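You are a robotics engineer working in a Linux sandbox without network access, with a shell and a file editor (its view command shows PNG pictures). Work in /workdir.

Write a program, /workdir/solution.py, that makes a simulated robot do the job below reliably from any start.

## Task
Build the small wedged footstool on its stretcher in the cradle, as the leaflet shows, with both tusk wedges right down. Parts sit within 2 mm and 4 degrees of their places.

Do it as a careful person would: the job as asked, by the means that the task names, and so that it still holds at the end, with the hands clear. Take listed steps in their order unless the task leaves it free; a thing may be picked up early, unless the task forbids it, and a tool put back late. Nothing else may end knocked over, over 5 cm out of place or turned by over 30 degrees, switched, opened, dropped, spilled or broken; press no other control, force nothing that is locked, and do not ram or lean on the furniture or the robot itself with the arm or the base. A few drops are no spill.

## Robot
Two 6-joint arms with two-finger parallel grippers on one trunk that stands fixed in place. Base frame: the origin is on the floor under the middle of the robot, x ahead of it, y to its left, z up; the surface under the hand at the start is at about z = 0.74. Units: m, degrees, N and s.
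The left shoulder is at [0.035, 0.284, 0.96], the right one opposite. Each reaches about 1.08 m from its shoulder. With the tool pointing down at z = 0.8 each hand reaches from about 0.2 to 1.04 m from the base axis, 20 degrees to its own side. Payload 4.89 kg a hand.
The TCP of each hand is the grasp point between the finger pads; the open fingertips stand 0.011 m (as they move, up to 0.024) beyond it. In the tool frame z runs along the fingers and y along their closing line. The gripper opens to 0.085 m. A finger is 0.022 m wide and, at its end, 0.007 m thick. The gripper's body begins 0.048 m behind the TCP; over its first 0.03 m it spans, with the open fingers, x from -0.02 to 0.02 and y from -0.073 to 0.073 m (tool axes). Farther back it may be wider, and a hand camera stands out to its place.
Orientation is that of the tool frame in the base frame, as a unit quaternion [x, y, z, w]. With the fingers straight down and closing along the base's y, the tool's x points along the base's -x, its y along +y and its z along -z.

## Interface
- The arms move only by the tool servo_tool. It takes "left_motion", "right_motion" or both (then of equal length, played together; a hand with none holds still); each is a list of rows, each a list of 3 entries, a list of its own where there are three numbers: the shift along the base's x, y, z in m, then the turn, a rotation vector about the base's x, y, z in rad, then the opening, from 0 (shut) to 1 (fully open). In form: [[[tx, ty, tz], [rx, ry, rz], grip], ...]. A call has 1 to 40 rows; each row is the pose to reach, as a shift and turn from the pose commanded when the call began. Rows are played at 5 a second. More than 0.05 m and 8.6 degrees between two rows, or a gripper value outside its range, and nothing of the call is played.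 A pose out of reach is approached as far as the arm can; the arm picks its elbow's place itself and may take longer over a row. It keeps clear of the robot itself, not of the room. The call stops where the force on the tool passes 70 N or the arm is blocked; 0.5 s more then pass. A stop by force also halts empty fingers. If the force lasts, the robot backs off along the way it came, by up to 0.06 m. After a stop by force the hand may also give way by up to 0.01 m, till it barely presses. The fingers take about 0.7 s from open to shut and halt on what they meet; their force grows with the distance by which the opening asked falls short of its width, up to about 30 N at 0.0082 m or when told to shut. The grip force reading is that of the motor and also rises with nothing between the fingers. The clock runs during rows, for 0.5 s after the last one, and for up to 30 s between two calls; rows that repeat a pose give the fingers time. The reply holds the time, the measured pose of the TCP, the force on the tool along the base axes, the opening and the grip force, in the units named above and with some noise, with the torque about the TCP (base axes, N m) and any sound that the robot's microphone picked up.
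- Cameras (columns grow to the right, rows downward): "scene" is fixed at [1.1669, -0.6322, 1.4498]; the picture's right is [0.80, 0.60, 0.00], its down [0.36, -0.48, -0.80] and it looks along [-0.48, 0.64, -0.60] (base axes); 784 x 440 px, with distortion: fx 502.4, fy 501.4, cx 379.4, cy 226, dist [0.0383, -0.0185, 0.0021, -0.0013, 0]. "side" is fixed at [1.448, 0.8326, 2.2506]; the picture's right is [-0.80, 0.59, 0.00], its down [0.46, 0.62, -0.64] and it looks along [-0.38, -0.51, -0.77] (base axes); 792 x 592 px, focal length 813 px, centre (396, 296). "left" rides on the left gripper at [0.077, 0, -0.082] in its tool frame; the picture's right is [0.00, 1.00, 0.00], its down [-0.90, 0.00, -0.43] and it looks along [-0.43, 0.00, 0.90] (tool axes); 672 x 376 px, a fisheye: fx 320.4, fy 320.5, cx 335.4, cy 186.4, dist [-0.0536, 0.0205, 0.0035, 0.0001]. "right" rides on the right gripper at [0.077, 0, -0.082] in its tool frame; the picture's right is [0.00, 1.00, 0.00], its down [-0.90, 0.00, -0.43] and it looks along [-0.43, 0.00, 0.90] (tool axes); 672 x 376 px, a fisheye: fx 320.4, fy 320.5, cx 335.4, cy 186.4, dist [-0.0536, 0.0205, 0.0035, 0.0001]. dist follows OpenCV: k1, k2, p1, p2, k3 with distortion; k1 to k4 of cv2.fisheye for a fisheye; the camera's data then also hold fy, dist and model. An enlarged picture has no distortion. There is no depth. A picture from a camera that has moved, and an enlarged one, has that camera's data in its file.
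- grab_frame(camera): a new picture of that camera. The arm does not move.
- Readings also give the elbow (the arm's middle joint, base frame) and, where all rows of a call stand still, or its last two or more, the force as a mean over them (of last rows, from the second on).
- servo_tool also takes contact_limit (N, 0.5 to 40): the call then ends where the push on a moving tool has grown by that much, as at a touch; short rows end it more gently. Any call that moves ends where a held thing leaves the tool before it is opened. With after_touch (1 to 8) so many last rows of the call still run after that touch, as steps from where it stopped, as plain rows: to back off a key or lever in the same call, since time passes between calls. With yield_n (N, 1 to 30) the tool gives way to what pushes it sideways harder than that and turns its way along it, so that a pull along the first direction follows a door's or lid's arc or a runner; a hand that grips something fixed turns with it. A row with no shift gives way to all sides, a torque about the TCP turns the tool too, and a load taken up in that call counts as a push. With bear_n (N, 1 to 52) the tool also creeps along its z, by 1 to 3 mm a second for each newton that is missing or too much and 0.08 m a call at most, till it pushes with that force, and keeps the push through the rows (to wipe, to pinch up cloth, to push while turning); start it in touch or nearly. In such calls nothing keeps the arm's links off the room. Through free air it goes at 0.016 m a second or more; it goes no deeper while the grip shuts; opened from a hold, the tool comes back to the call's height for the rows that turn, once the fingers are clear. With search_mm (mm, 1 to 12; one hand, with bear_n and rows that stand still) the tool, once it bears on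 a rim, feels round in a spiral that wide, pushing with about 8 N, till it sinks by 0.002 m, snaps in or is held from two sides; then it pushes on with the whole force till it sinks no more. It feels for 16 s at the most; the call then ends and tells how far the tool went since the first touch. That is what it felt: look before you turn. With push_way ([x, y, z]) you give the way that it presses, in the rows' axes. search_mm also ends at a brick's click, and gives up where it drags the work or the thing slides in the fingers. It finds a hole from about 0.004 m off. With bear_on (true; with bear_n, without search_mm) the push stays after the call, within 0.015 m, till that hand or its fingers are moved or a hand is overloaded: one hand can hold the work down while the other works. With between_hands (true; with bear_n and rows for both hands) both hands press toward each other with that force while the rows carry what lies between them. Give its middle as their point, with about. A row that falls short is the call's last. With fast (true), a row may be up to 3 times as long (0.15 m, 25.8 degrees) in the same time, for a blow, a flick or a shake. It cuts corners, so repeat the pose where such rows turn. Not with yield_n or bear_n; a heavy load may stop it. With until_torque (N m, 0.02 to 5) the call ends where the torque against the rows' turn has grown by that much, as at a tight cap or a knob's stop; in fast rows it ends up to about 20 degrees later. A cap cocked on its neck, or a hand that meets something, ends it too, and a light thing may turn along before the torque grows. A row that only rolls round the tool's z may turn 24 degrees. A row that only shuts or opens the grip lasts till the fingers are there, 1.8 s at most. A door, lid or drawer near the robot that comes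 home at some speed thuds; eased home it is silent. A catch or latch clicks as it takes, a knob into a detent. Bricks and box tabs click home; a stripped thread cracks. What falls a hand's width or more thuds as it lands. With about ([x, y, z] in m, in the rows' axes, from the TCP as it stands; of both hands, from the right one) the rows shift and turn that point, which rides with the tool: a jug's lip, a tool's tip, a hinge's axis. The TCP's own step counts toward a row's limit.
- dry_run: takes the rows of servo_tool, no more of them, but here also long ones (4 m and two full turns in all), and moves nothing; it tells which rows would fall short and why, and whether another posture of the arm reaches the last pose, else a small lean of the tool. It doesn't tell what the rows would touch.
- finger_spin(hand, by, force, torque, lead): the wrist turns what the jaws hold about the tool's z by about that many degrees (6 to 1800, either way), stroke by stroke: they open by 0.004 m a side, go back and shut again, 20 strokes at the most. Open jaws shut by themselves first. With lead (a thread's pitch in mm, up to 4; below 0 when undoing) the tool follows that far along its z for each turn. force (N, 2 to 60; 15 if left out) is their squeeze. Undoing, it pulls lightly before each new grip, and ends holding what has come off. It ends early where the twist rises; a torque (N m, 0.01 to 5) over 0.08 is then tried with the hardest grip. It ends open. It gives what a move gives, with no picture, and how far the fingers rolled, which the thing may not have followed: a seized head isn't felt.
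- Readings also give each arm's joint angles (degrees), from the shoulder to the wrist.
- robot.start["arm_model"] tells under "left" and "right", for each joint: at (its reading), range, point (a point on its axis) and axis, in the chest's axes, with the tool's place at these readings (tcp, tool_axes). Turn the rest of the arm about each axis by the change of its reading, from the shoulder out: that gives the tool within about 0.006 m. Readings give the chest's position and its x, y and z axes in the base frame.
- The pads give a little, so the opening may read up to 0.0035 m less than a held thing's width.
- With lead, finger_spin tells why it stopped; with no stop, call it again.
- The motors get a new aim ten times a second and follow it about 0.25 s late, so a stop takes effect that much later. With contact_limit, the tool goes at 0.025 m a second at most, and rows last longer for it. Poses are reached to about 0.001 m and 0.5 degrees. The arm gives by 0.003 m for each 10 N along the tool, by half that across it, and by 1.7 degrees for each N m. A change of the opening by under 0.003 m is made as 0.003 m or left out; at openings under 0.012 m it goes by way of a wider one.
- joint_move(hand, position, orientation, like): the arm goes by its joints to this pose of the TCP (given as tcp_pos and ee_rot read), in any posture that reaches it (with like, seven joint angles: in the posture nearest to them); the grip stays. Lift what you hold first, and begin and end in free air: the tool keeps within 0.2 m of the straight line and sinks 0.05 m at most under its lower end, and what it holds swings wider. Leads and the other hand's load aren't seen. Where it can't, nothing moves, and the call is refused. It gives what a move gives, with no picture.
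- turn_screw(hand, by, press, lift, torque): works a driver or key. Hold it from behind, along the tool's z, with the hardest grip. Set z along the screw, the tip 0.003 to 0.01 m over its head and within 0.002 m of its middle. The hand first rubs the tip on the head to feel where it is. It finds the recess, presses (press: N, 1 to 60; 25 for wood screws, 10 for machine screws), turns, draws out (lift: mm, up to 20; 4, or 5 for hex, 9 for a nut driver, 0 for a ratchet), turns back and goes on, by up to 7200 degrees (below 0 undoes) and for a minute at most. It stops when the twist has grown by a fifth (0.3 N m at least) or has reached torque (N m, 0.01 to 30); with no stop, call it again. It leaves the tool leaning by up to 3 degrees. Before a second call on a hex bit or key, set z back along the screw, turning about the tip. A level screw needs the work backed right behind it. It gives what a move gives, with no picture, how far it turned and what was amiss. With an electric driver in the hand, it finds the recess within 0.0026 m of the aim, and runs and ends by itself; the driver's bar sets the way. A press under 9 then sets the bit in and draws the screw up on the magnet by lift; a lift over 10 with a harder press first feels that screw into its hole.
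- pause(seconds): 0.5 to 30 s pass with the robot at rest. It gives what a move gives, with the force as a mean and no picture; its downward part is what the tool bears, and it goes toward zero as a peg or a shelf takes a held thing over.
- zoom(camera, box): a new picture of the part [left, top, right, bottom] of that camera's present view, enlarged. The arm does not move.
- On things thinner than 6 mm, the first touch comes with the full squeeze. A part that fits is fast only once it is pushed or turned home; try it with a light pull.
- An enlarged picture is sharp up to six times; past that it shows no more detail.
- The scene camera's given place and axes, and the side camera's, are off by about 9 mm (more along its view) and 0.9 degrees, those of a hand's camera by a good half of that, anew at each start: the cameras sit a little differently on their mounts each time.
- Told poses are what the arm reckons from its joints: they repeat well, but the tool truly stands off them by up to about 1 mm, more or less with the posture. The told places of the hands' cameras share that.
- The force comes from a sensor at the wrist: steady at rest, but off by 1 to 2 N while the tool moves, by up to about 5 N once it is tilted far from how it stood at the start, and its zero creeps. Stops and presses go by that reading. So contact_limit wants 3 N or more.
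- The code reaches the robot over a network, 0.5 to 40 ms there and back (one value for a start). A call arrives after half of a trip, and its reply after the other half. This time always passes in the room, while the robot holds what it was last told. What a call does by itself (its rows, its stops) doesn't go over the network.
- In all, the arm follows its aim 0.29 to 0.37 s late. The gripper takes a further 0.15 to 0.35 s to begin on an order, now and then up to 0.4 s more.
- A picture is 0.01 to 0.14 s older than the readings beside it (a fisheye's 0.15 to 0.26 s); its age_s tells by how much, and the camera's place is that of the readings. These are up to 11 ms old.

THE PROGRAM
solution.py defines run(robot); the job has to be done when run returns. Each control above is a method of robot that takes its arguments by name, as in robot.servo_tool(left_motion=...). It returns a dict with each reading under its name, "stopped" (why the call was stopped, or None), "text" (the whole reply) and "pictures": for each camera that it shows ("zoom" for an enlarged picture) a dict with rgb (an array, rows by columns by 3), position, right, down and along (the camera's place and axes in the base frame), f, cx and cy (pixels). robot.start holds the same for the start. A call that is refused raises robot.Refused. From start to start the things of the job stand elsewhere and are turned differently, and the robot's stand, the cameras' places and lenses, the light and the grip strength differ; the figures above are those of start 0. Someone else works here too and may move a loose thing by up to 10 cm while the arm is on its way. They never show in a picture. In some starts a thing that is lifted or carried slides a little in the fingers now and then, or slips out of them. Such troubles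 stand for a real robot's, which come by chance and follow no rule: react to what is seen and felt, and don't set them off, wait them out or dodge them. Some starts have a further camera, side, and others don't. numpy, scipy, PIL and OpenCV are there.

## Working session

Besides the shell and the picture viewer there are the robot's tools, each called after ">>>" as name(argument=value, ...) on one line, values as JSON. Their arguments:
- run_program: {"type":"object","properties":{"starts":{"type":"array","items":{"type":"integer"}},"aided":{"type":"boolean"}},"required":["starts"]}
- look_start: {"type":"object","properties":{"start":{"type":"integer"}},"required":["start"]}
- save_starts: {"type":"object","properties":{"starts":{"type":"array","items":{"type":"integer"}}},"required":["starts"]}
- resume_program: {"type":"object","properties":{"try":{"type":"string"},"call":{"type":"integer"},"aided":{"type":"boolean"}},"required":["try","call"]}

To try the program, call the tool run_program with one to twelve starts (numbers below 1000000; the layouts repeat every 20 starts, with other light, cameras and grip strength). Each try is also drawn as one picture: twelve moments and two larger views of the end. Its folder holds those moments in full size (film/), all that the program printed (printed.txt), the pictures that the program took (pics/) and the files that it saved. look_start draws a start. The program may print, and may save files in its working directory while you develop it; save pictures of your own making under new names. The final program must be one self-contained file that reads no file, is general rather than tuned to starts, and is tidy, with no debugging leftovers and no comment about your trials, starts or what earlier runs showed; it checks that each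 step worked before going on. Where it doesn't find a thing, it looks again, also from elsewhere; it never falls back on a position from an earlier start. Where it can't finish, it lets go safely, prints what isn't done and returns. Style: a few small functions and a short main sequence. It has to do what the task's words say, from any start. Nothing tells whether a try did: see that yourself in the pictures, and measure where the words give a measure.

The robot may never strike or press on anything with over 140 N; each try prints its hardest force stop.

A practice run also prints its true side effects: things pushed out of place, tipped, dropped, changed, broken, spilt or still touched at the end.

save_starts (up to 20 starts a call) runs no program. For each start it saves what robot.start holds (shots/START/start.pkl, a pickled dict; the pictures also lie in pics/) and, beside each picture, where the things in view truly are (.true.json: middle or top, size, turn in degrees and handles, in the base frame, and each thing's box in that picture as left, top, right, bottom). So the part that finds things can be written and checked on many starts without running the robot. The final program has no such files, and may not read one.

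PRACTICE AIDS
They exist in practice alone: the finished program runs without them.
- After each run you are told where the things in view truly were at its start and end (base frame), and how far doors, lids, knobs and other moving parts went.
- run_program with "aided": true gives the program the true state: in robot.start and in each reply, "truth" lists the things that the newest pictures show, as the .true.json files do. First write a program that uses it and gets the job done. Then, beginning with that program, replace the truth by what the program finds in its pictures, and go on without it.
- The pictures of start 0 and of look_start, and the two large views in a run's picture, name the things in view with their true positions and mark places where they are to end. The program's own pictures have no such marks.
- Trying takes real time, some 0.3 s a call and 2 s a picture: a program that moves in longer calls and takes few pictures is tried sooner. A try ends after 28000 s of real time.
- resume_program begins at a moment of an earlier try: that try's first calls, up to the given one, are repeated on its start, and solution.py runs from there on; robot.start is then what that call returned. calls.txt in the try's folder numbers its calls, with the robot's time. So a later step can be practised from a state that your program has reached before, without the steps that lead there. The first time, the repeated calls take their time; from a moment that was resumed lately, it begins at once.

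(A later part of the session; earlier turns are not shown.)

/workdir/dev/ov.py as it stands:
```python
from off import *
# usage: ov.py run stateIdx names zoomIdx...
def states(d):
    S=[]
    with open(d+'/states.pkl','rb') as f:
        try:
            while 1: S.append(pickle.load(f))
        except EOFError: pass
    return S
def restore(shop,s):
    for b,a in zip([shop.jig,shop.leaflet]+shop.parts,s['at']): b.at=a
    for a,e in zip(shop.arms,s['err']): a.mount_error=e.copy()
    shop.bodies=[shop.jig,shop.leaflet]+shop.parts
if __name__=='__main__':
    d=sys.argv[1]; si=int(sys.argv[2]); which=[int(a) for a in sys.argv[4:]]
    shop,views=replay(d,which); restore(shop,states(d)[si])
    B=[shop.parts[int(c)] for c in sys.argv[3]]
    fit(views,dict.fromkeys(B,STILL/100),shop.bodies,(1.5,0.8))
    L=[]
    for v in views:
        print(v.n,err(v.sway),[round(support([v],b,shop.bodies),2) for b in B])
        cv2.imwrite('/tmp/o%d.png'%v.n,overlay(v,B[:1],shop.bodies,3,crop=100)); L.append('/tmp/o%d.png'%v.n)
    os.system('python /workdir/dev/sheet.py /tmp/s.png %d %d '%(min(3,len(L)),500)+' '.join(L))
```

```bash
cd /workdir; ls; ls src dev; wc -l src/*; cat dev/build.sh; cat src/20_models.py
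```

```text
__pycache__
dev
pics
runs
shots
solution.py
src
start0
tmp
dev:
around.sh
br.sh
build.sh
c1.py
c2.py
c3.py
dr.sh
drop.py
ed.py
flip.py
lay.py
lg.sh
mem.py
off.py
ortho.py
ov.py
p1.py
p2.py
p3.py
p4.py
p5.py
p6.py
p7.py
p8.py
pics.sh
q1.py
q2.py
q3.py
q4.py
q5.py
q6.py
q7.py
rec.py
s1.py
sheet.py
stats.py
t1.py
t2.py
t3.py
t4.py
trace.py
two.sh
v1.py
x_base.py
x_peek.py
x_survey.py

src:
10_geometry.py
20_models.py
30_vision.py
40_arm.py
50_space.py
60_find.py
70_handle.py
80_job.py
  173 src/10_geometry.py
  105 src/20_models.py
  258 src/30_vision.py
  107 src/40_arm.py
  149 src/50_space.py
  150 src/60_find.py
  311 src/70_handle.py
  177 src/80_job.py
 1430 total
#!/bin/bash
cd /workdir; cat src/*.py "$@" > solution.py; python -m py_compile solution.py && wc -l solution.py
# ---------------------------------------------------------------- models

def box(x, y, z):
    """Corners of a box; each extent is a tuple of bounds or a half width."""
    return list(product(*[(-e, e) if np.isscalar(e) else e for e in (x, y, z)]))


def mirrored(axis, *solids):
    flip = np.where(np.arange(3) == axis, -1, 1)
    return [np.array(solid) * sign for solid in solids for sign in (1, flip)]


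STRETCHER = Shape([box(75, 12, 24)] + mirrored(
    0, box((75, 92), 12, 15), *mirrored(1, box((92, 111), (4.5, 12), 15)),
    box((111, 124), 12, 15) + box((128,), 11, 12)), spacing=3, half_turns='xyz')
END = Shape([box(9, 12.5, (-50, -13.5)), box(9, 12.5, (17.5, 56))] + mirrored(
    1, box(9, (12.5, 30), (-50, 56)), box(9, (30, 60), (-74, 56)),
    box(9, (23, 45), (56, 71)) + box(7, (25, 43), (74,))), spacing=4, half_turns='z')
SEAT = Shape(mirrored(1, box(45, (19, 62), 8)) + mirrored(
    0, box((45, 74.5), 62, 8), box((93.5, 120), 62, 8), box((74.5, 93.5), 22.5, 8),
    *mirrored(1, box((74.5, 93.5), (45.5, 62), 8))), spacing=4, half_turns='xyz')
WEDGE = Shape([box(9.4, 8, (13.5, 33.5)),
               box((-9.4, 7.3), 4, (13.5,)) + box((-9.4, 1.9), 4, (-29.5,)) + box((-7.9, 0), 2.5, (-33.5,))], spacing=2)
JIG = Shape([box(170, 430, (-12, 0)),
             box((-46.5, 6.5), 45, (0, 52)), box((-46.5, -32.5), 45, (52, 74)), box((-7.5, 6.5), 45, (52, 74)),
             box((64, 96), (-318, -204), (0, 50)),
             box((-145, -15), (-282.5, -274.5), (0, 14)), box((-145, -15), (-255.5, -247.5), (0, 14)),
             box((-122.5, -114.5), (225, 355), (0, 14)), box((-95.5, -87.5), (225, 355), (0, 14)),
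             box((-10, 100), (234, 246), (0, 12)), box((-10, 100), (344, 356), (0, 12))], spacing=8)
LEAFLET = Shape([box((93, 96), 210, (1,)) + box((-47, -44), 210, (265,)), box(96, 210, (0, 1))], spacing=12)

# Where things lie by the jig when the kit is laid out, and where parts belong on the stretcher (right, left).
CRADLE = shift(-20, 0, 76) @ turn(z=90)
RACKS = {STRETCHER: [CRADLE], END: [shift(-80, -265, 74) @ turn(z=90), shift(-105, 290, 74)],
         SEAT: [shift(45, 295, 20) @ turn(z=90)], WEDGE: [shift(80, y, 36.5) @ turn(z=90) for y in (-290.5, -230.5)]}
LEAFLET_PLACE = shift(-290, 0, -12)
TENONS = [turn(z=180), turn()]
HOMES = {END: [tenon @ shift(84, 0, -2) for tenon in TENONS], SEAT: [shift(0, 0, 62)],
         WEDGE: [tenon @ shift(102.5, 0, 1.5) for tenon in TENONS]}


def fingertip(gap):
    """How far the fingertips stand beyond the TCP at this opening (mm)."""
    return np.sqrt(57 ** 2 - (gap / 2 - 5) ** 2) * 0.92 - 28.5


@lru_cache
def hand_shape(gap, with_camera=True):
    """Gripper, wrist and camera in the tool frame, at this opening (whole mm)."""
    pad, tip = gap / 2, fingertip(gap)
    finger = [box(11, (pad, pad + 7.5), (tip - 38, tip - 3)) + box(8, (pad, pad + 7.5), (tip,)),
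              box(7.5, (pad + 7.5, pad + 13), (tip - 7,)) + box(7.5, (pad + 7.5, pad + 18), (tip - 38,)),
              box(18, (pad + 1, pad + 30), (tip - 36,)) + box(20, (4, 58 + gap * 0.18), (-48, -78))]
    wrist = [(44 * np.cos(a), 44 * np.sin(a), z) for a in np.arange(8) * np.pi / 4 for z in (-78, -290)]
    body = [box(20, 40, (-48, -78)), box((-62, -20), 22, (-72, -120)), wrist]
    return Shape(mirrored(1, *finger) + body + [box((55, 102), 20, (-78, -135))] * with_camera, spacing=4)


Grasp = namedtuple('Grasp', 'at width cost')
SLACK, WIDE_SLACK = 10, 14
LENS = np.array([77, 0, -82]) * MM


def grasps(point, closing, pointing, width, depths, leans, cost):
    """Grasps that close along one axis of a part and reach past the point along another, leaning about the first.
    Those that are listed first, and have the camera on the side of closing x pointing, cost least."""
    frame = pose(np.array(point) * MM, turn_of(np.column_stack([np.cross(closing, pointing), closing, pointing])))
    return [Grasp(frame @ turn(y=lean) @ turn(z=flip) @ shift(z=depth - fingertip(width)), width,
                  cost + abs(lean) / 4 + flip / 15 + 2 * (depths[0] - depth))
            for depth in depths for lean in {*leans, *np.negative(leans)} for flip in (0, 180)]


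def usable(shape, *kinds):
    """The grasps at which the open hand is clear of the part, on all its like sides. Those that show the camera
    little of the part cost more."""
    found = []
    for at, width, cost in sum(kinds, []):
        if shape.distance(apply(at, hand_shape(round(width) + SLACK).cloud)).min() > MM:
            blind = np.ptp(shape.edges[~shape.hides(apply(at, LENS)[0], shape.edges)], axis=0).max() < 30 * MM
            found += [Grasp(symmetry @ at, width, cost + 120 * blind) for symmetry in shape.symmetries]
    return found


GRASPS = {
    END: usable(END, grasps((0, 0, 45), X, -Z, 18, [24, 15], [0], 0),
                grasps((0, 42, 45), X, unit(-Y - Z), 18, [12], [0, 20, 40], 15),
                grasps((0, 48, 0), X, -Y, 18, [12], [0, 20, 40], 15),
                grasps((0, 45, -58), X, unit(Z - Y), 18, [12], [0, 20, 40], 25),
                grasps((0, 36.2, 2), Y, X, 47.5, [7], [0, 15, 165, 180], 15),
                grasps((0, 34, 65), Y, -Z, 22, [3, 1], [35, 45, 55], 30),
                grasps((0, 45, -62), Y, X, 30, [7, 3], [0, 30, 150, 180], 50)),
    WEDGE: usable(WEDGE, grasps((5, 0, 23.5), -Y, -Z, 16, [6.5], [0, 10, 17, 24, 31], 0),
                  grasps((0, 0, 23.5), -Y, -Z, 16, [6, 3, 0], [0, 20, 35, 45, 55, 70, 90, 110, 130], 15),
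                  grasps((0, 0, 23.5), X, -Z, 18.7, [6, 3, 0], [0, 20, 35, 45, 55, 70, 90, 110, 130], 15),
                  grasps((-3.3, 0, -22), X, Z, 13, [6, 3, 0], [35, 50, 70, 90], 60),
                  grasps((-3.3, 0, -22), Y, Z, 8, [4, 1, -2], [35, 50, 70, 90], 60),
                  *[grasps((-3, 0, 0), Z, way, 67, [5, 2], [0, 20, 40], 70) for way in (X, -X, Y, -Y)]),
    SEAT: usable(SEAT, grasps((0, 40.5, 0), Y, -Z, 43, [15, 6, 3], [0, 15, 30], 0),
                 grasps((0, 50, 0), Z, -Y, 16, [14], [0, 25, 50], 45),
                 grasps((108, 0, 0), Z, -X, 16, [14], [0, 25, 50], 65)),
    STRETCHER: usable(STRETCHER, grasps((0, 0, 14), Y, -Z, 24, [12], [0, 20, 40], 0),
                      grasps((0, 0, 0), Z, Y, 48, [10], [0, 20, 40], 10)),
}
```

```bash
cd /workdir; cat dev/q6.py; cat dev/two.sh; cat dev/lay.py
```

```text
# connectivity of the regrasp graph
from lay import *
k=int(sys.argv[1]); lay(k,0,1); w=shop.wedges[1]; P=Planner(shop,w); goals=wedge_goals(shop,[0,1])
places=[*goals,*P.stops()]; poses=np.array([p.base.at@p.offset for p in places])
T=np.array([P.costs(a) for a in poses]); U=np.array([P.costs(a,p.drop) if p.drop else c for p,a,c in zip(places,poses,T)])
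A=np.isfinite(T).astype(float)@np.isfinite(U).T>0
def cls(p):
    if p.base is shop.stretcher: return 'S%d'%(p.offset[0,3]>0)
    if p.drop: return 'P+' if p.offset[1,0]>0 else 'P-'
    return ['f+','f-','sl','bk'][np.argmin([np.linalg.norm(p.offset[2,:3]-r[2,:3]) for r in RESTS[WEDGE]])]+'RL'[int(p.offset[1,3]>0)]
C=np.array([cls(p) for p in places]); N=sorted(set(C))
out=['layout %d '%k+' '.join('%5s'%n for n in N)]
for a in N: out.append('%8s '%a+' '.join('%5d'%A[np.ix_(C==a,C==b)].any(1).sum() for b in N))
print('\n'.join(out)); cv2.imwrite('/tmp/m%d.png'%k,np.zeros((9,9,3),'u1'))
#!/bin/bash
export OMP_NUM_THREADS=1 OPENBLAS_NUM_THREADS=1; f=$1; a=$2; b=$3; shift 3
cd /workdir/dev; python $f $a "$@" & python $f $b "$@"; wait
python -c "
import cv2,numpy as np
cv2.imwrite('/tmp/m.png',np.hstack([cv2.imread('/tmp/m%d.png'%k) for k in ($a,$b)]))"
from ov import *
LAY={0:(0.74,-0.03),1:(0.79,0.07),3:(0.79,-0.03),4:(0.84,0.02),5:(0.79,-0.08)}
class StartRobot:
    start=pickle.load(open('/workdir/shots/0/start.pkl','rb'))
    def grab_frame(s,camera): return s.start
shop=Shop(StartRobot())
def lay(k,dy=0,stage=0):
    shop.jig.at=pose([LAY[k][0]+0.02,LAY[k][1],0.752]); J=shop.jig.at
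    shop.leaflet.at=J@LEAFLET_PLACE@shift(y=dy); shop.stretcher.at=J@CRADLE; shop.seat.at=J@RACKS[SEAT][0]
    for i in (0,1):
        shop.ends[i].at=J@(RACKS[END][i] if stage<1 else CRADLE@HOMES[END][i]); shop.wedges[i].at=J@(RACKS[WEDGE][i] if stage<2 else CRADLE@HOMES[WEDGE][i])
    for a in shop.arms: a.tool=a.rest
    shop.driven=set()
```

```bash
cd /workdir; cat src/10_geometry.py src/30_vision.py
```

```text
"""Builds the wedged footstool: both ends onto the stretcher, both tusk wedges, then the seat.

Solid models of the parts are fitted to the edges in the cameras' pictures; the same models serve to
choose grasps and paths. Poses are 4 x 4 matrices in metres, the models' corners are in millimetres.
"""
from collections import namedtuple
from contextlib import contextmanager, suppress
from functools import cached_property, lru_cache, partial
from itertools import combinations, islice, product

import cv2
import numpy as np
from scipy.ndimage import maximum_filter1d
from scipy.optimize import least_squares
from scipy.sparse.csgraph import dijkstra
from scipy.spatial import ConvexHull, cKDTree
from scipy.spatial.transform import Rotation

MM = 0.001
X, Y, Z = np.eye(3)
RNG = np.random.default_rng(0)


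class Mishap(Exception):
    """A step did not go as it should."""


def first(candidates):
    """The first of the candidates that is of any use, or None."""
    return next(filter(None, candidates), None)


# ---------------------------------------------------------------- geometry

def pose(place=(0, 0, 0), turn=(0, 0, 0)):
    """The pose with this place and this rotation vector (degrees)."""
    result = np.eye(4)
    result[:3, :3] = Rotation.from_rotvec(turn, degrees=True).as_matrix()
    result[:3, 3] = place
    return result


def shift(x=0, y=0, z=0):
    return pose(np.array([x, y, z]) * MM)


def turn(x=0, y=0, z=0):
    return pose(turn=(x, y, z))


def inv(at):
    return np.linalg.inv(at)


def apply(at, points):
    """Points carried by one pose, or by each of a stack of poses."""
    return np.atleast_2d(points) @ np.swapaxes(at[..., :3, :3], -1, -2) + at[..., None, :3, 3]


def turn_of(at):
    return Rotation.from_matrix(at[..., :3, :3]).as_rotvec(degrees=True)


def nudged(at, step):
    """The pose shifted by step[:3] (m) and turned about its own origin by step[3:] (rad)."""
    result = np.broadcast_to(at, step.shape[:-1] + (4, 4)).copy()
    result[..., :3, :3] = Rotation.from_rotvec(step[..., 3:]).as_matrix() @ result[..., :3, :3]
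    result[..., :3, 3] += step[..., :3]
    return result


def step_between(a, b):
    """The step that nudges pose a to pose b."""
    return np.r_[b[:3, 3] - a[:3, 3], np.radians(turn_of(b @ inv(a)))]


def apart(a, b):
    """Distance (mm) and angle (degrees) between two poses."""
    return np.linalg.norm(a[:3, 3] - b[:3, 3]) / MM, np.linalg.norm(turn_of(inv(a) @ b))


def levelled(at):
    """The pose turned the least so that one of its axes stands plumb."""
    axis = at[:3, np.abs(at[2, :3]).argmax()]
    hinge = np.cross(axis * np.sign(axis[2]), Z)
    return nudged(at, np.r_[0, 0, 0, unit(hinge) * np.arcsin(np.linalg.norm(hinge))])


def unit(vectors):
    return vectors / (np.linalg.norm(vectors, axis=-1, keepdims=True) + 1e-12)


def leeway(x, y, z, roll, pitch, yaw):
    """How far a pose may be off, from millimetres and degrees."""
    return np.r_[np.array([x, y, z]) * MM, np.radians([roll, pitch, yaw])]


class Shape:
    """A union of convex solids, with points sampled along its edges and over its skin."""

    def __init__(self, solids, spacing, half_turns=''):
        self.symmetries = np.array([np.eye(4)] + [turn(**{axis: 180}) for axis in half_turns])
        self.solids = [np.array(corners, float) * MM for corners in solids]
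        hulls = [ConvexHull(corners) for corners in self.solids]
        self.planes = [np.unique(hull.equations.round(8), axis=0) for hull in hulls]
        self.corners = np.vstack(self.solids)
        self.edges, self.tangents = self._sample_edges(spacing * MM)
        runs = np.abs(self.tangents).argmax(1)
        self.weights = len(runs) / 3 / np.bincount(runs)[runs].clip(len(runs) / 6)
        self.cloud = np.vstack([self.corners, self.edges, self._sample_skin(hulls)])

    def like(self, at, reference):
        """Of the poses in which the shape looks as it does at this one, the nearest to the reference."""
        return min(at @ self.symmetries, key=lambda variant: apart(variant, reference)[1])

    def resting(self, at):
        """The pose, turned like this one, in which the shape rests on the ground over the origin."""
        return pose(-np.r_[at[:2, 3], apply(at, self.corners)[:, 2].min()]) @ at

    def distance(self, points):
        """Roughly how far outside the shape the points lie; negative inside."""
        return np.min([(points @ p[:, :3].T + p[:, 3]).max(-1) for p in self.planes], axis=0)

    def hides(self, eye, points):
        """Which of the points the shape hides from the eye."""
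        hidden = np.zeros(len(points), bool)
        for planes in self.planes:
            start = planes[:, :3] @ eye + planes[:, 3] + 0.05 * MM
            rate = (points - eye) @ planes[:, :3].T + 1e-12
            enters = np.where(rate < 0, -start / rate, 0).max(1, initial=0)
            leaves = np.where(rate > 0, -start / rate, 1).min(1, initial=1)
            hidden |= enters < leaves
        return hidden

    @cached_property
    def aspects(self):
        """For each of the DIRECTIONS, a choice of the edge points that show from there."""
        shown = [np.flatnonzero(~self.hides(2 * way, self.edges)) for way in DIRECTIONS]
        shares = [np.cumsum(self.weights[points]) / self.weights[points].sum() for points in shown]
        marks = np.arange(0.5, 80) / 80
        return np.array([points[np.searchsorted(share, marks)] for points, share in zip(shown, shares)])

    def _sample_edges(self, spacing):
        points, tangents = [], []
        for corners, planes in zip(self.solids, self.planes):
            on_face = np.abs(corners @ planes[:, :3].T + planes[:, 3]).T < 1e-6
            for one, another in combinations(on_face, 2):
                shared = np.unique(corners[one & another], axis=0)
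                if len(shared) > 1:
                    run = shared[-1] - shared[0]
                    count = int(np.linalg.norm(run) / spacing + 0.5)
                    points += [shared[0] + run * (i + 0.5) / count for i in range(count)]
                    tangents += [run / max(count, 1)] * count
        points, tangents = np.array(points), np.array(tangents)
        across = unit(np.cross(tangents, [0.31, 0.53, 0.79]))
        angles = np.linspace(0, np.pi, 8, endpoint=False)[:, None, None]
        ring = 0.05 * MM * (np.cos(angles) * across + np.sin(angles) * unit(np.cross(tangents, across)))
        ahead, behind = self.distance(points + ring) < 0, self.distance(points - ring) < 0
        crease = (ahead == behind).any(0) & ~(ahead & behind).all(0)
        return points[crease], tangents[crease]

    @staticmethod
    def _sample_skin(hulls, count=1000):
        triangles = np.vstack([hull.points[hull.simplices] for hull in hulls])
        sides = triangles[:, 1:] - triangles[:, :1]
        areas = np.linalg.norm(np.cross(sides[:, 0], sides[:, 1]), axis=1)
        drawn = RNG.choice(len(areas), count, p=areas / areas.sum())
        return np.einsum('nk,nkd->nd', RNG.dirichlet([1, 1, 1], count), triangles[drawn])


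DIRECTIONS = unit(np.array([way for way in product((-3, -1, 1, 3), repeat=3) if max(np.abs(way)) == 3]))


# ---------------------------------------------------------------- vision

class Body:
    """A shape at a pose: in the base frame, or in the tool frame of the arm that holds it."""

    def __init__(self, name, shape, at):
        self.name, self.shape, self.at, self.holder, self.tries = name, shape, at, None, 0

    def frame(self, view):
        """The frame that the pose is given in, as it stood for a picture."""
        return view.tools[self.holder] if self.holder else np.eye(4)

    def placed(self, view):
        return self.frame(view) @ self.at

    def settle(self):
        """Takes a free body that seems all but level to be so; tells whether it is."""
        level = not self.holder and apart(self.at, levelled(self.at))[1] < 2
        if level:
            self.at = levelled(self.at)
        return level

    def clashes(self, scene):
        """Whether a free body reaches well into another free part."""
        points = apply(self.at, self.shape.edges)
        others = [body for body in scene if body is not self and body.shape in GRASPS and not body.holder]
        return not self.holder and any(body.depth(points) > 3 * MM for body in others)

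    def sunk(self, scene):
        """Whether a free part has its first solid, which is a wedge's head, inside the jig."""
        core = apply(self.at, self.shape.solids[0].mean(0))
        return not self.holder and any(body.depth(core) > 0 for body in scene if body.shape is JIG)

    def depth(self, points):
        """How far the deepest of the points lies inside a free body."""
        return -self.shape.distance(apply(inv(self.at), points)).min()


class View:
    """An undistorted picture by a hand's camera, with the hands as they stood when it was taken."""

    def __init__(self, arm, picture, arms):
        self.arm, self.told, self.sway = arm, camera_pose(picture), np.zeros(6)
        self.focal, self.centre = picture['f'], np.array([picture['cx'], picture['cy']]) - 0.5
        self.image = cv2.GaussianBlur(np.asarray(picture['rgb'], np.float32), (0, 0), 1.0)
        self.extent = np.array(self.image.shape[1::-1])
        self.tools = {each: each.tool for each in arms}
        self.hands = [Body('hand', hand_shape(round(each.gap), each is not arm), each.tool) for each in arms]
        self.map_edges()

    @property
    def at(self):
        return self.told @ nudged(np.eye(4), self.arm.mount_error + self.sway)

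    def project(self, points):
        local = apply(inv(self.at), points)
        return self.focal * local[..., :2] / np.maximum(local[..., 2:], 0.01) + self.centre

    def visible_edges(self, body, scene):
        """Those edge points of the body that lie in the picture, hidden by neither a body nor a hand."""
        points = apply(body.placed(self), body.shape.edges)
        pixels = self.project(points)
        seen = ((pixels > 6) & (pixels < self.extent - 7)).all(1)
        for other in dict.fromkeys([body] + scene + self.hands):
            back = inv(other.placed(self))
            seen[seen] = ~other.shape.hides((back @ self.at)[:3, 3], apply(back, points[seen]))
        return np.flatnonzero(seen)

    def map_edges(self, explained=()):
        """Notes, for twelve directions, how far each pixel is from an edge that faces that way and that
        belongs to none of the explained bodies."""
        image = np.log(cv2.GaussianBlur(self.image, (0, 0), 1.0) + 30) * 1000
        slopes = [cv2.Sobel(image, cv2.CV_32F, *order).astype(np.int16) for order in ((1, 0), (0, 1))]
        edges = cv2.Canny(*slopes, 130, 260, L2gradient=True)
        for body in explained:
            chosen = self.visible_edges(body, explained)
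            strokes = body.shape.edges[chosen, None] + body.shape.tangents[chosen, None] * [[-0.5], [0.5]]
            cv2.polylines(edges, np.int32(self.project(apply(body.placed(self), strokes)) + 0.5), False, 0, 5)
        rows, columns = np.nonzero(edges)
        doubled = ((slopes[0][rows, columns] + 1j * slopes[1][rows, columns]) ** 2).sum(1)
        plain = np.ones((12, *edges.shape), np.uint8)
        plain[:, rows, columns] = np.abs(np.angle(doubled * np.exp(-1j * np.arange(12)[:, None] * np.pi / 6))) > 0.5
        self.edge_distances = np.uint8([np.minimum(cv2.distanceTransform(way, cv2.DIST_L2, 3), 255) for way in plain])
        self.edge_distances[:, [0, -1]] = self.edge_distances[:, :, [0, -1]] = 255

    def likeness(self, shape, seen, reach):
        """For each pose in the camera's frame, the share of the shape's edges with one like them within reach."""
        seen = np.float32(seen)
        aspect = shape.aspects[np.argmin(np.einsum('nji,nj->ni', seen[:, :3, :3], seen[:, :3, 3]) @ DIRECTIONS.T, 1)]
        x, y, z = apply(seen, np.float32(shape.edges)[aspect]).T
        dx, dy, dz = (np.float32(shape.tangents)[aspect] @ seen[:, :3, :3].swapaxes(1, 2)).T
        scale = self.focal / np.maximum(z, 0.01)
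        column = np.clip(x * scale + self.centre[0] + 0.5, 0, self.extent[0] - 1).astype(int)
        row = np.clip(y * scale + self.centre[1] + 0.5, 0, self.extent[1] - 1).astype(int)
        way = np.rint(np.arctan2(z * dx - x * dz, y * dz - z * dy) * 12 / np.pi).astype(int)
        alike, unlike = (np.maximum(1 - self.edge_distances[(way + k) % 12, row, column] / (reach * MM * scale + 1), 0)
                         for k in (0, 6))
        return (alike - 0.5 * unlike).mean(0)

    def edge_offsets(self, pixels, normals, reach):
        """Offset (px) of the likeliest edge along each normal within its reach, and its clarity (0 to 1)."""
        steps = np.arange(-int(reach.max()) - 3, int(reach.max()) + 4)
        along = normals[:, ::-1] * [1, -1]
        lines = pixels[:, None] + steps[:, None] * normals[:, None]
        colours = np.mean([cv2.remap(self.image, (lines + k * along[:, None]).astype(np.float32), None,
                                     cv2.INTER_LINEAR, borderMode=cv2.BORDER_REPLICATE) for k in (-3, -1, 1, 3)], 0)
        slope = np.linalg.norm(colours[:, 2:] - colours[:, :-2], axis=2)
        before, here, after = slope[:, :-2], slope[:, 1:-1], slope[:, 2:]
        offsets = steps[2:-2] + 0.5 * (after - before) / np.maximum(2 * here - before - after, 1e-6)
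        contrast = here / (np.linalg.norm(colours[:, 2:-2], axis=2) + 60)
        clarity = contrast ** 2 / (contrast ** 2 + 0.03 ** 2)
        clarity *= (here >= before) & (here > after) & (np.abs(offsets) < reach[:, None])
        best = np.arange(len(pixels)), np.argmax(clarity * np.exp(-(offsets / reach[:, None]) ** 2), axis=1)
        return offsets[best] * (clarity[best] > 0), clarity[best]

    def match(self, body, chosen, reach):
        """Matches chosen edge points: misses (m), clarities, a pixel's size there (m), and how the misses
        depend on a nudge of the body and of the camera."""
        placed, eye = body.placed(self), self.at
        points = apply(placed, body.shape.edges[chosen])
        local = apply(inv(eye), points)
        across = unit(np.cross(local, body.shape.tangents[chosen] @ placed[:3, :3].T @ eye[:3, :3]))
        pixel = local[:, 2] / self.focal * np.linalg.norm(across[:, :2], axis=1) + 1e-9
        offsets, clarity = self.edge_offsets(self.project(points), unit(across[:, :2]), np.clip(reach / pixel, 2, 80))
        frame = eye[:3, :3].T @ placed[:3, :3] @ body.at[:3, :3].T
        lever = body.shape.edges[chosen] @ body.at[:3, :3].T
        by_body = np.hstack([across @ frame, np.cross(lever, across @ frame)])
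        return offsets * pixel, clarity, pixel, by_body, -np.hstack([across, np.cross(local, across)])


SEEN, SURE = 0.42, 0.55
SWAY = leeway(0.25, 0.25, 0.25, 0.03, 0.03, 0.03)
MOUNT_PLAY = leeway(5, 5, 5, 0.6, 0.6, 0.6)


def fit(views, free, scene, reaches=(2.5, 1.5, 0.8)):
    """Fits the bodies, and the cameras of any arms, that free gives a leeway to the pictures' edges, which are
    sought within ever shorter reaches (mm)."""
    bodies = [item for item in free if isinstance(item, Body)]
    slots = {item: np.arange(6) + 6 * i for i, item in enumerate([*free, *views])}
    prior = np.concatenate([free.get(item, SWAY) for item in slots]) ** -2.0
    moved = np.zeros(len(prior))
    for view in views:
        view.sway = np.zeros(6)
    for reach in np.array(reaches) * MM:
        pairs = [(view, body, view.visible_edges(body, scene)) for view in views for body in bodies]
        for _ in range(3):
            normal, pull = np.diag(prior), -prior * moved
            for view, body, chosen in (pair for pair in pairs if len(pair[2])):
                miss, clarity, pixel, by_body, by_camera = view.match(body, chosen, reach)
                items = [item for item in (body, view, view.arm) if item in slots]
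                slot = np.concatenate([slots[item] for item in items])
                rows = np.hstack([by_body] + [by_camera] * (len(items) - 1))
                scale = np.maximum(reach / 2.5, 0.8 * pixel)
                weight = clarity / (1 + (miss / scale) ** 2) ** 2 / (1.5 * scale) ** 2
                normal[np.ix_(slot, slot)] += rows.T * weight @ rows
                pull[slot] += rows.T @ (weight * miss)
            step = np.linalg.solve(normal, pull)
            moved += step
            for item, slot in slots.items():
                if item in bodies:
                    item.at = nudged(item.at, step[slot])
                elif item in views:
                    item.sway += step[slot]
                else:
                    item.mount_error += step[slot]


def support(views, body, scene):
    """The share of the body's visible edges that the pictures confirm."""
    confirmed, total = 0, 10
    for view in views:
        chosen = view.visible_edges(body, scene)
        if len(chosen):
            miss, clarity, pixel, _, _ = view.match(body, chosen, 0.8 * MM)
            nearness = np.exp(-(miss / np.maximum(0.5 * MM, 1.2 * pixel)) ** 2)
            confirmed += body.shape.weights[chosen] @ (clarity * nearness)
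            total += body.shape.weights[chosen].sum()
    return confirmed / total


def scattered(at, spread, count):
    return nudged(at, RNG.normal(size=(count, 6)) * spread)


def sift(rate, poses, stride, reach):
    """Lets many guessed poses climb toward a higher rating in ever shorter random strides, dropping the poorest
    as they go. The best come first."""
    for count, rounds in ((1500, 8), (400, 15), (120, 25), (40, 30)):
        scores = np.concatenate([rate(poses[i:i + 2000], reach) for i in range(0, len(poses), 2000)])
        best = np.argsort(-scores)[:min(count, len(poses) // 3)]
        poses, scores = poses[best], scores[best]
        for _ in range(rounds):
            tried = scattered(poses, stride * (RNG.random((len(poses), 6)) < 0.5), len(poses))
            rated = rate(tried, reach)
            poses[rated > scores], scores = tried[rated > scores], np.maximum(rated, scores)
        stride, reach = stride * 0.55, reach * 0.6
    return poses[np.argsort(-scores)]


def rating(views, body):
    """Rates poses of the body by all the pictures."""
    return lambda poses, reach: sum(view.likeness(body.shape, inv(view.at) @ body.frame(view) @ poses, reach)
                                    for view in views)


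def best_fit(views, body, scene, guesses, play):
    """Fits the body from each guess and keeps the best pose, in doubt a level one that clashes with no other part;
    tells its support."""
    results = []
    for guess in guesses:
        body.at = guess
        fit(views, {body: play}, scene)
        confirmed = 0 if body.sunk(scene) else support(views, body, scene)
        results.append((confirmed + 0.04 * body.settle() - 0.15 * body.clashes(scene), confirmed, body.at))
    _, confirmed, body.at = max(results, key=lambda result: result[0])
    return confirmed


def track(views, body, scene, play):
    """Follows a body that has moved by about the play at most, or somewhat farther straight up or down; tells
    its support."""
    before, rate = body.at, rating(views, body)
    spreads = zip(play * [[1, 1, 1, 1, 1, 1], [1, 1, 1, 0, 0, 0], [0.1, 0.1, 2, 0, 0, 0]], (2000, 2000, 300))
    nearby = [sift(rate, scattered(before, spread, count), spread / 2, 8)[0] for spread, count in spreads]
    confirmed = best_fit(views, body, scene, [before] + nearby, play / 3)
    if confirmed < SEEN:
        body.at = before
    return confirmed


def calibrate(views, jig):
    """Finds how the cameras sit on their mounts: the jig is sought in each picture alone, then all are reconciled."""
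    play = {jig: leeway(15, 15, 15, 0.02, 0.02, 1.5), **{view.arm: MOUNT_PLAY for view in views}}
    marks = []
    for view in views:
        alone = sift(rating([view], jig), scattered(jig.at, play[jig], 1000), leeway(4, 4, 4, 0.4, 0.4, 0.5), 16)[0]
        points = JIG.edges[view.visible_edges(jig, [])][::10]
        marks.append((view, points, view.project(apply(alone, points))))

    def misses(steps, guess=jig.at):
        for item, step in zip(play, steps.reshape(-1, 6)):
            if item is jig:
                jig.at = nudged(guess, step * play[jig])
            else:
                item.mount_error = step * MOUNT_PLAY
        return np.concatenate([steps] + [(view.project(apply(jig.at, points)) - pixels).ravel() / 3
                                         for view, points, pixels in marks])

    misses(least_squares(misses, np.zeros(6 * len(play)), loss='soft_l1').x)
    fit(views, play, [], (6, 4, 3, 2))


def camera_pose(picture):
    axes = np.column_stack([picture[key] for key in ('right', 'down', 'along')])
    return pose(picture['position'], turn_of(axes))
```

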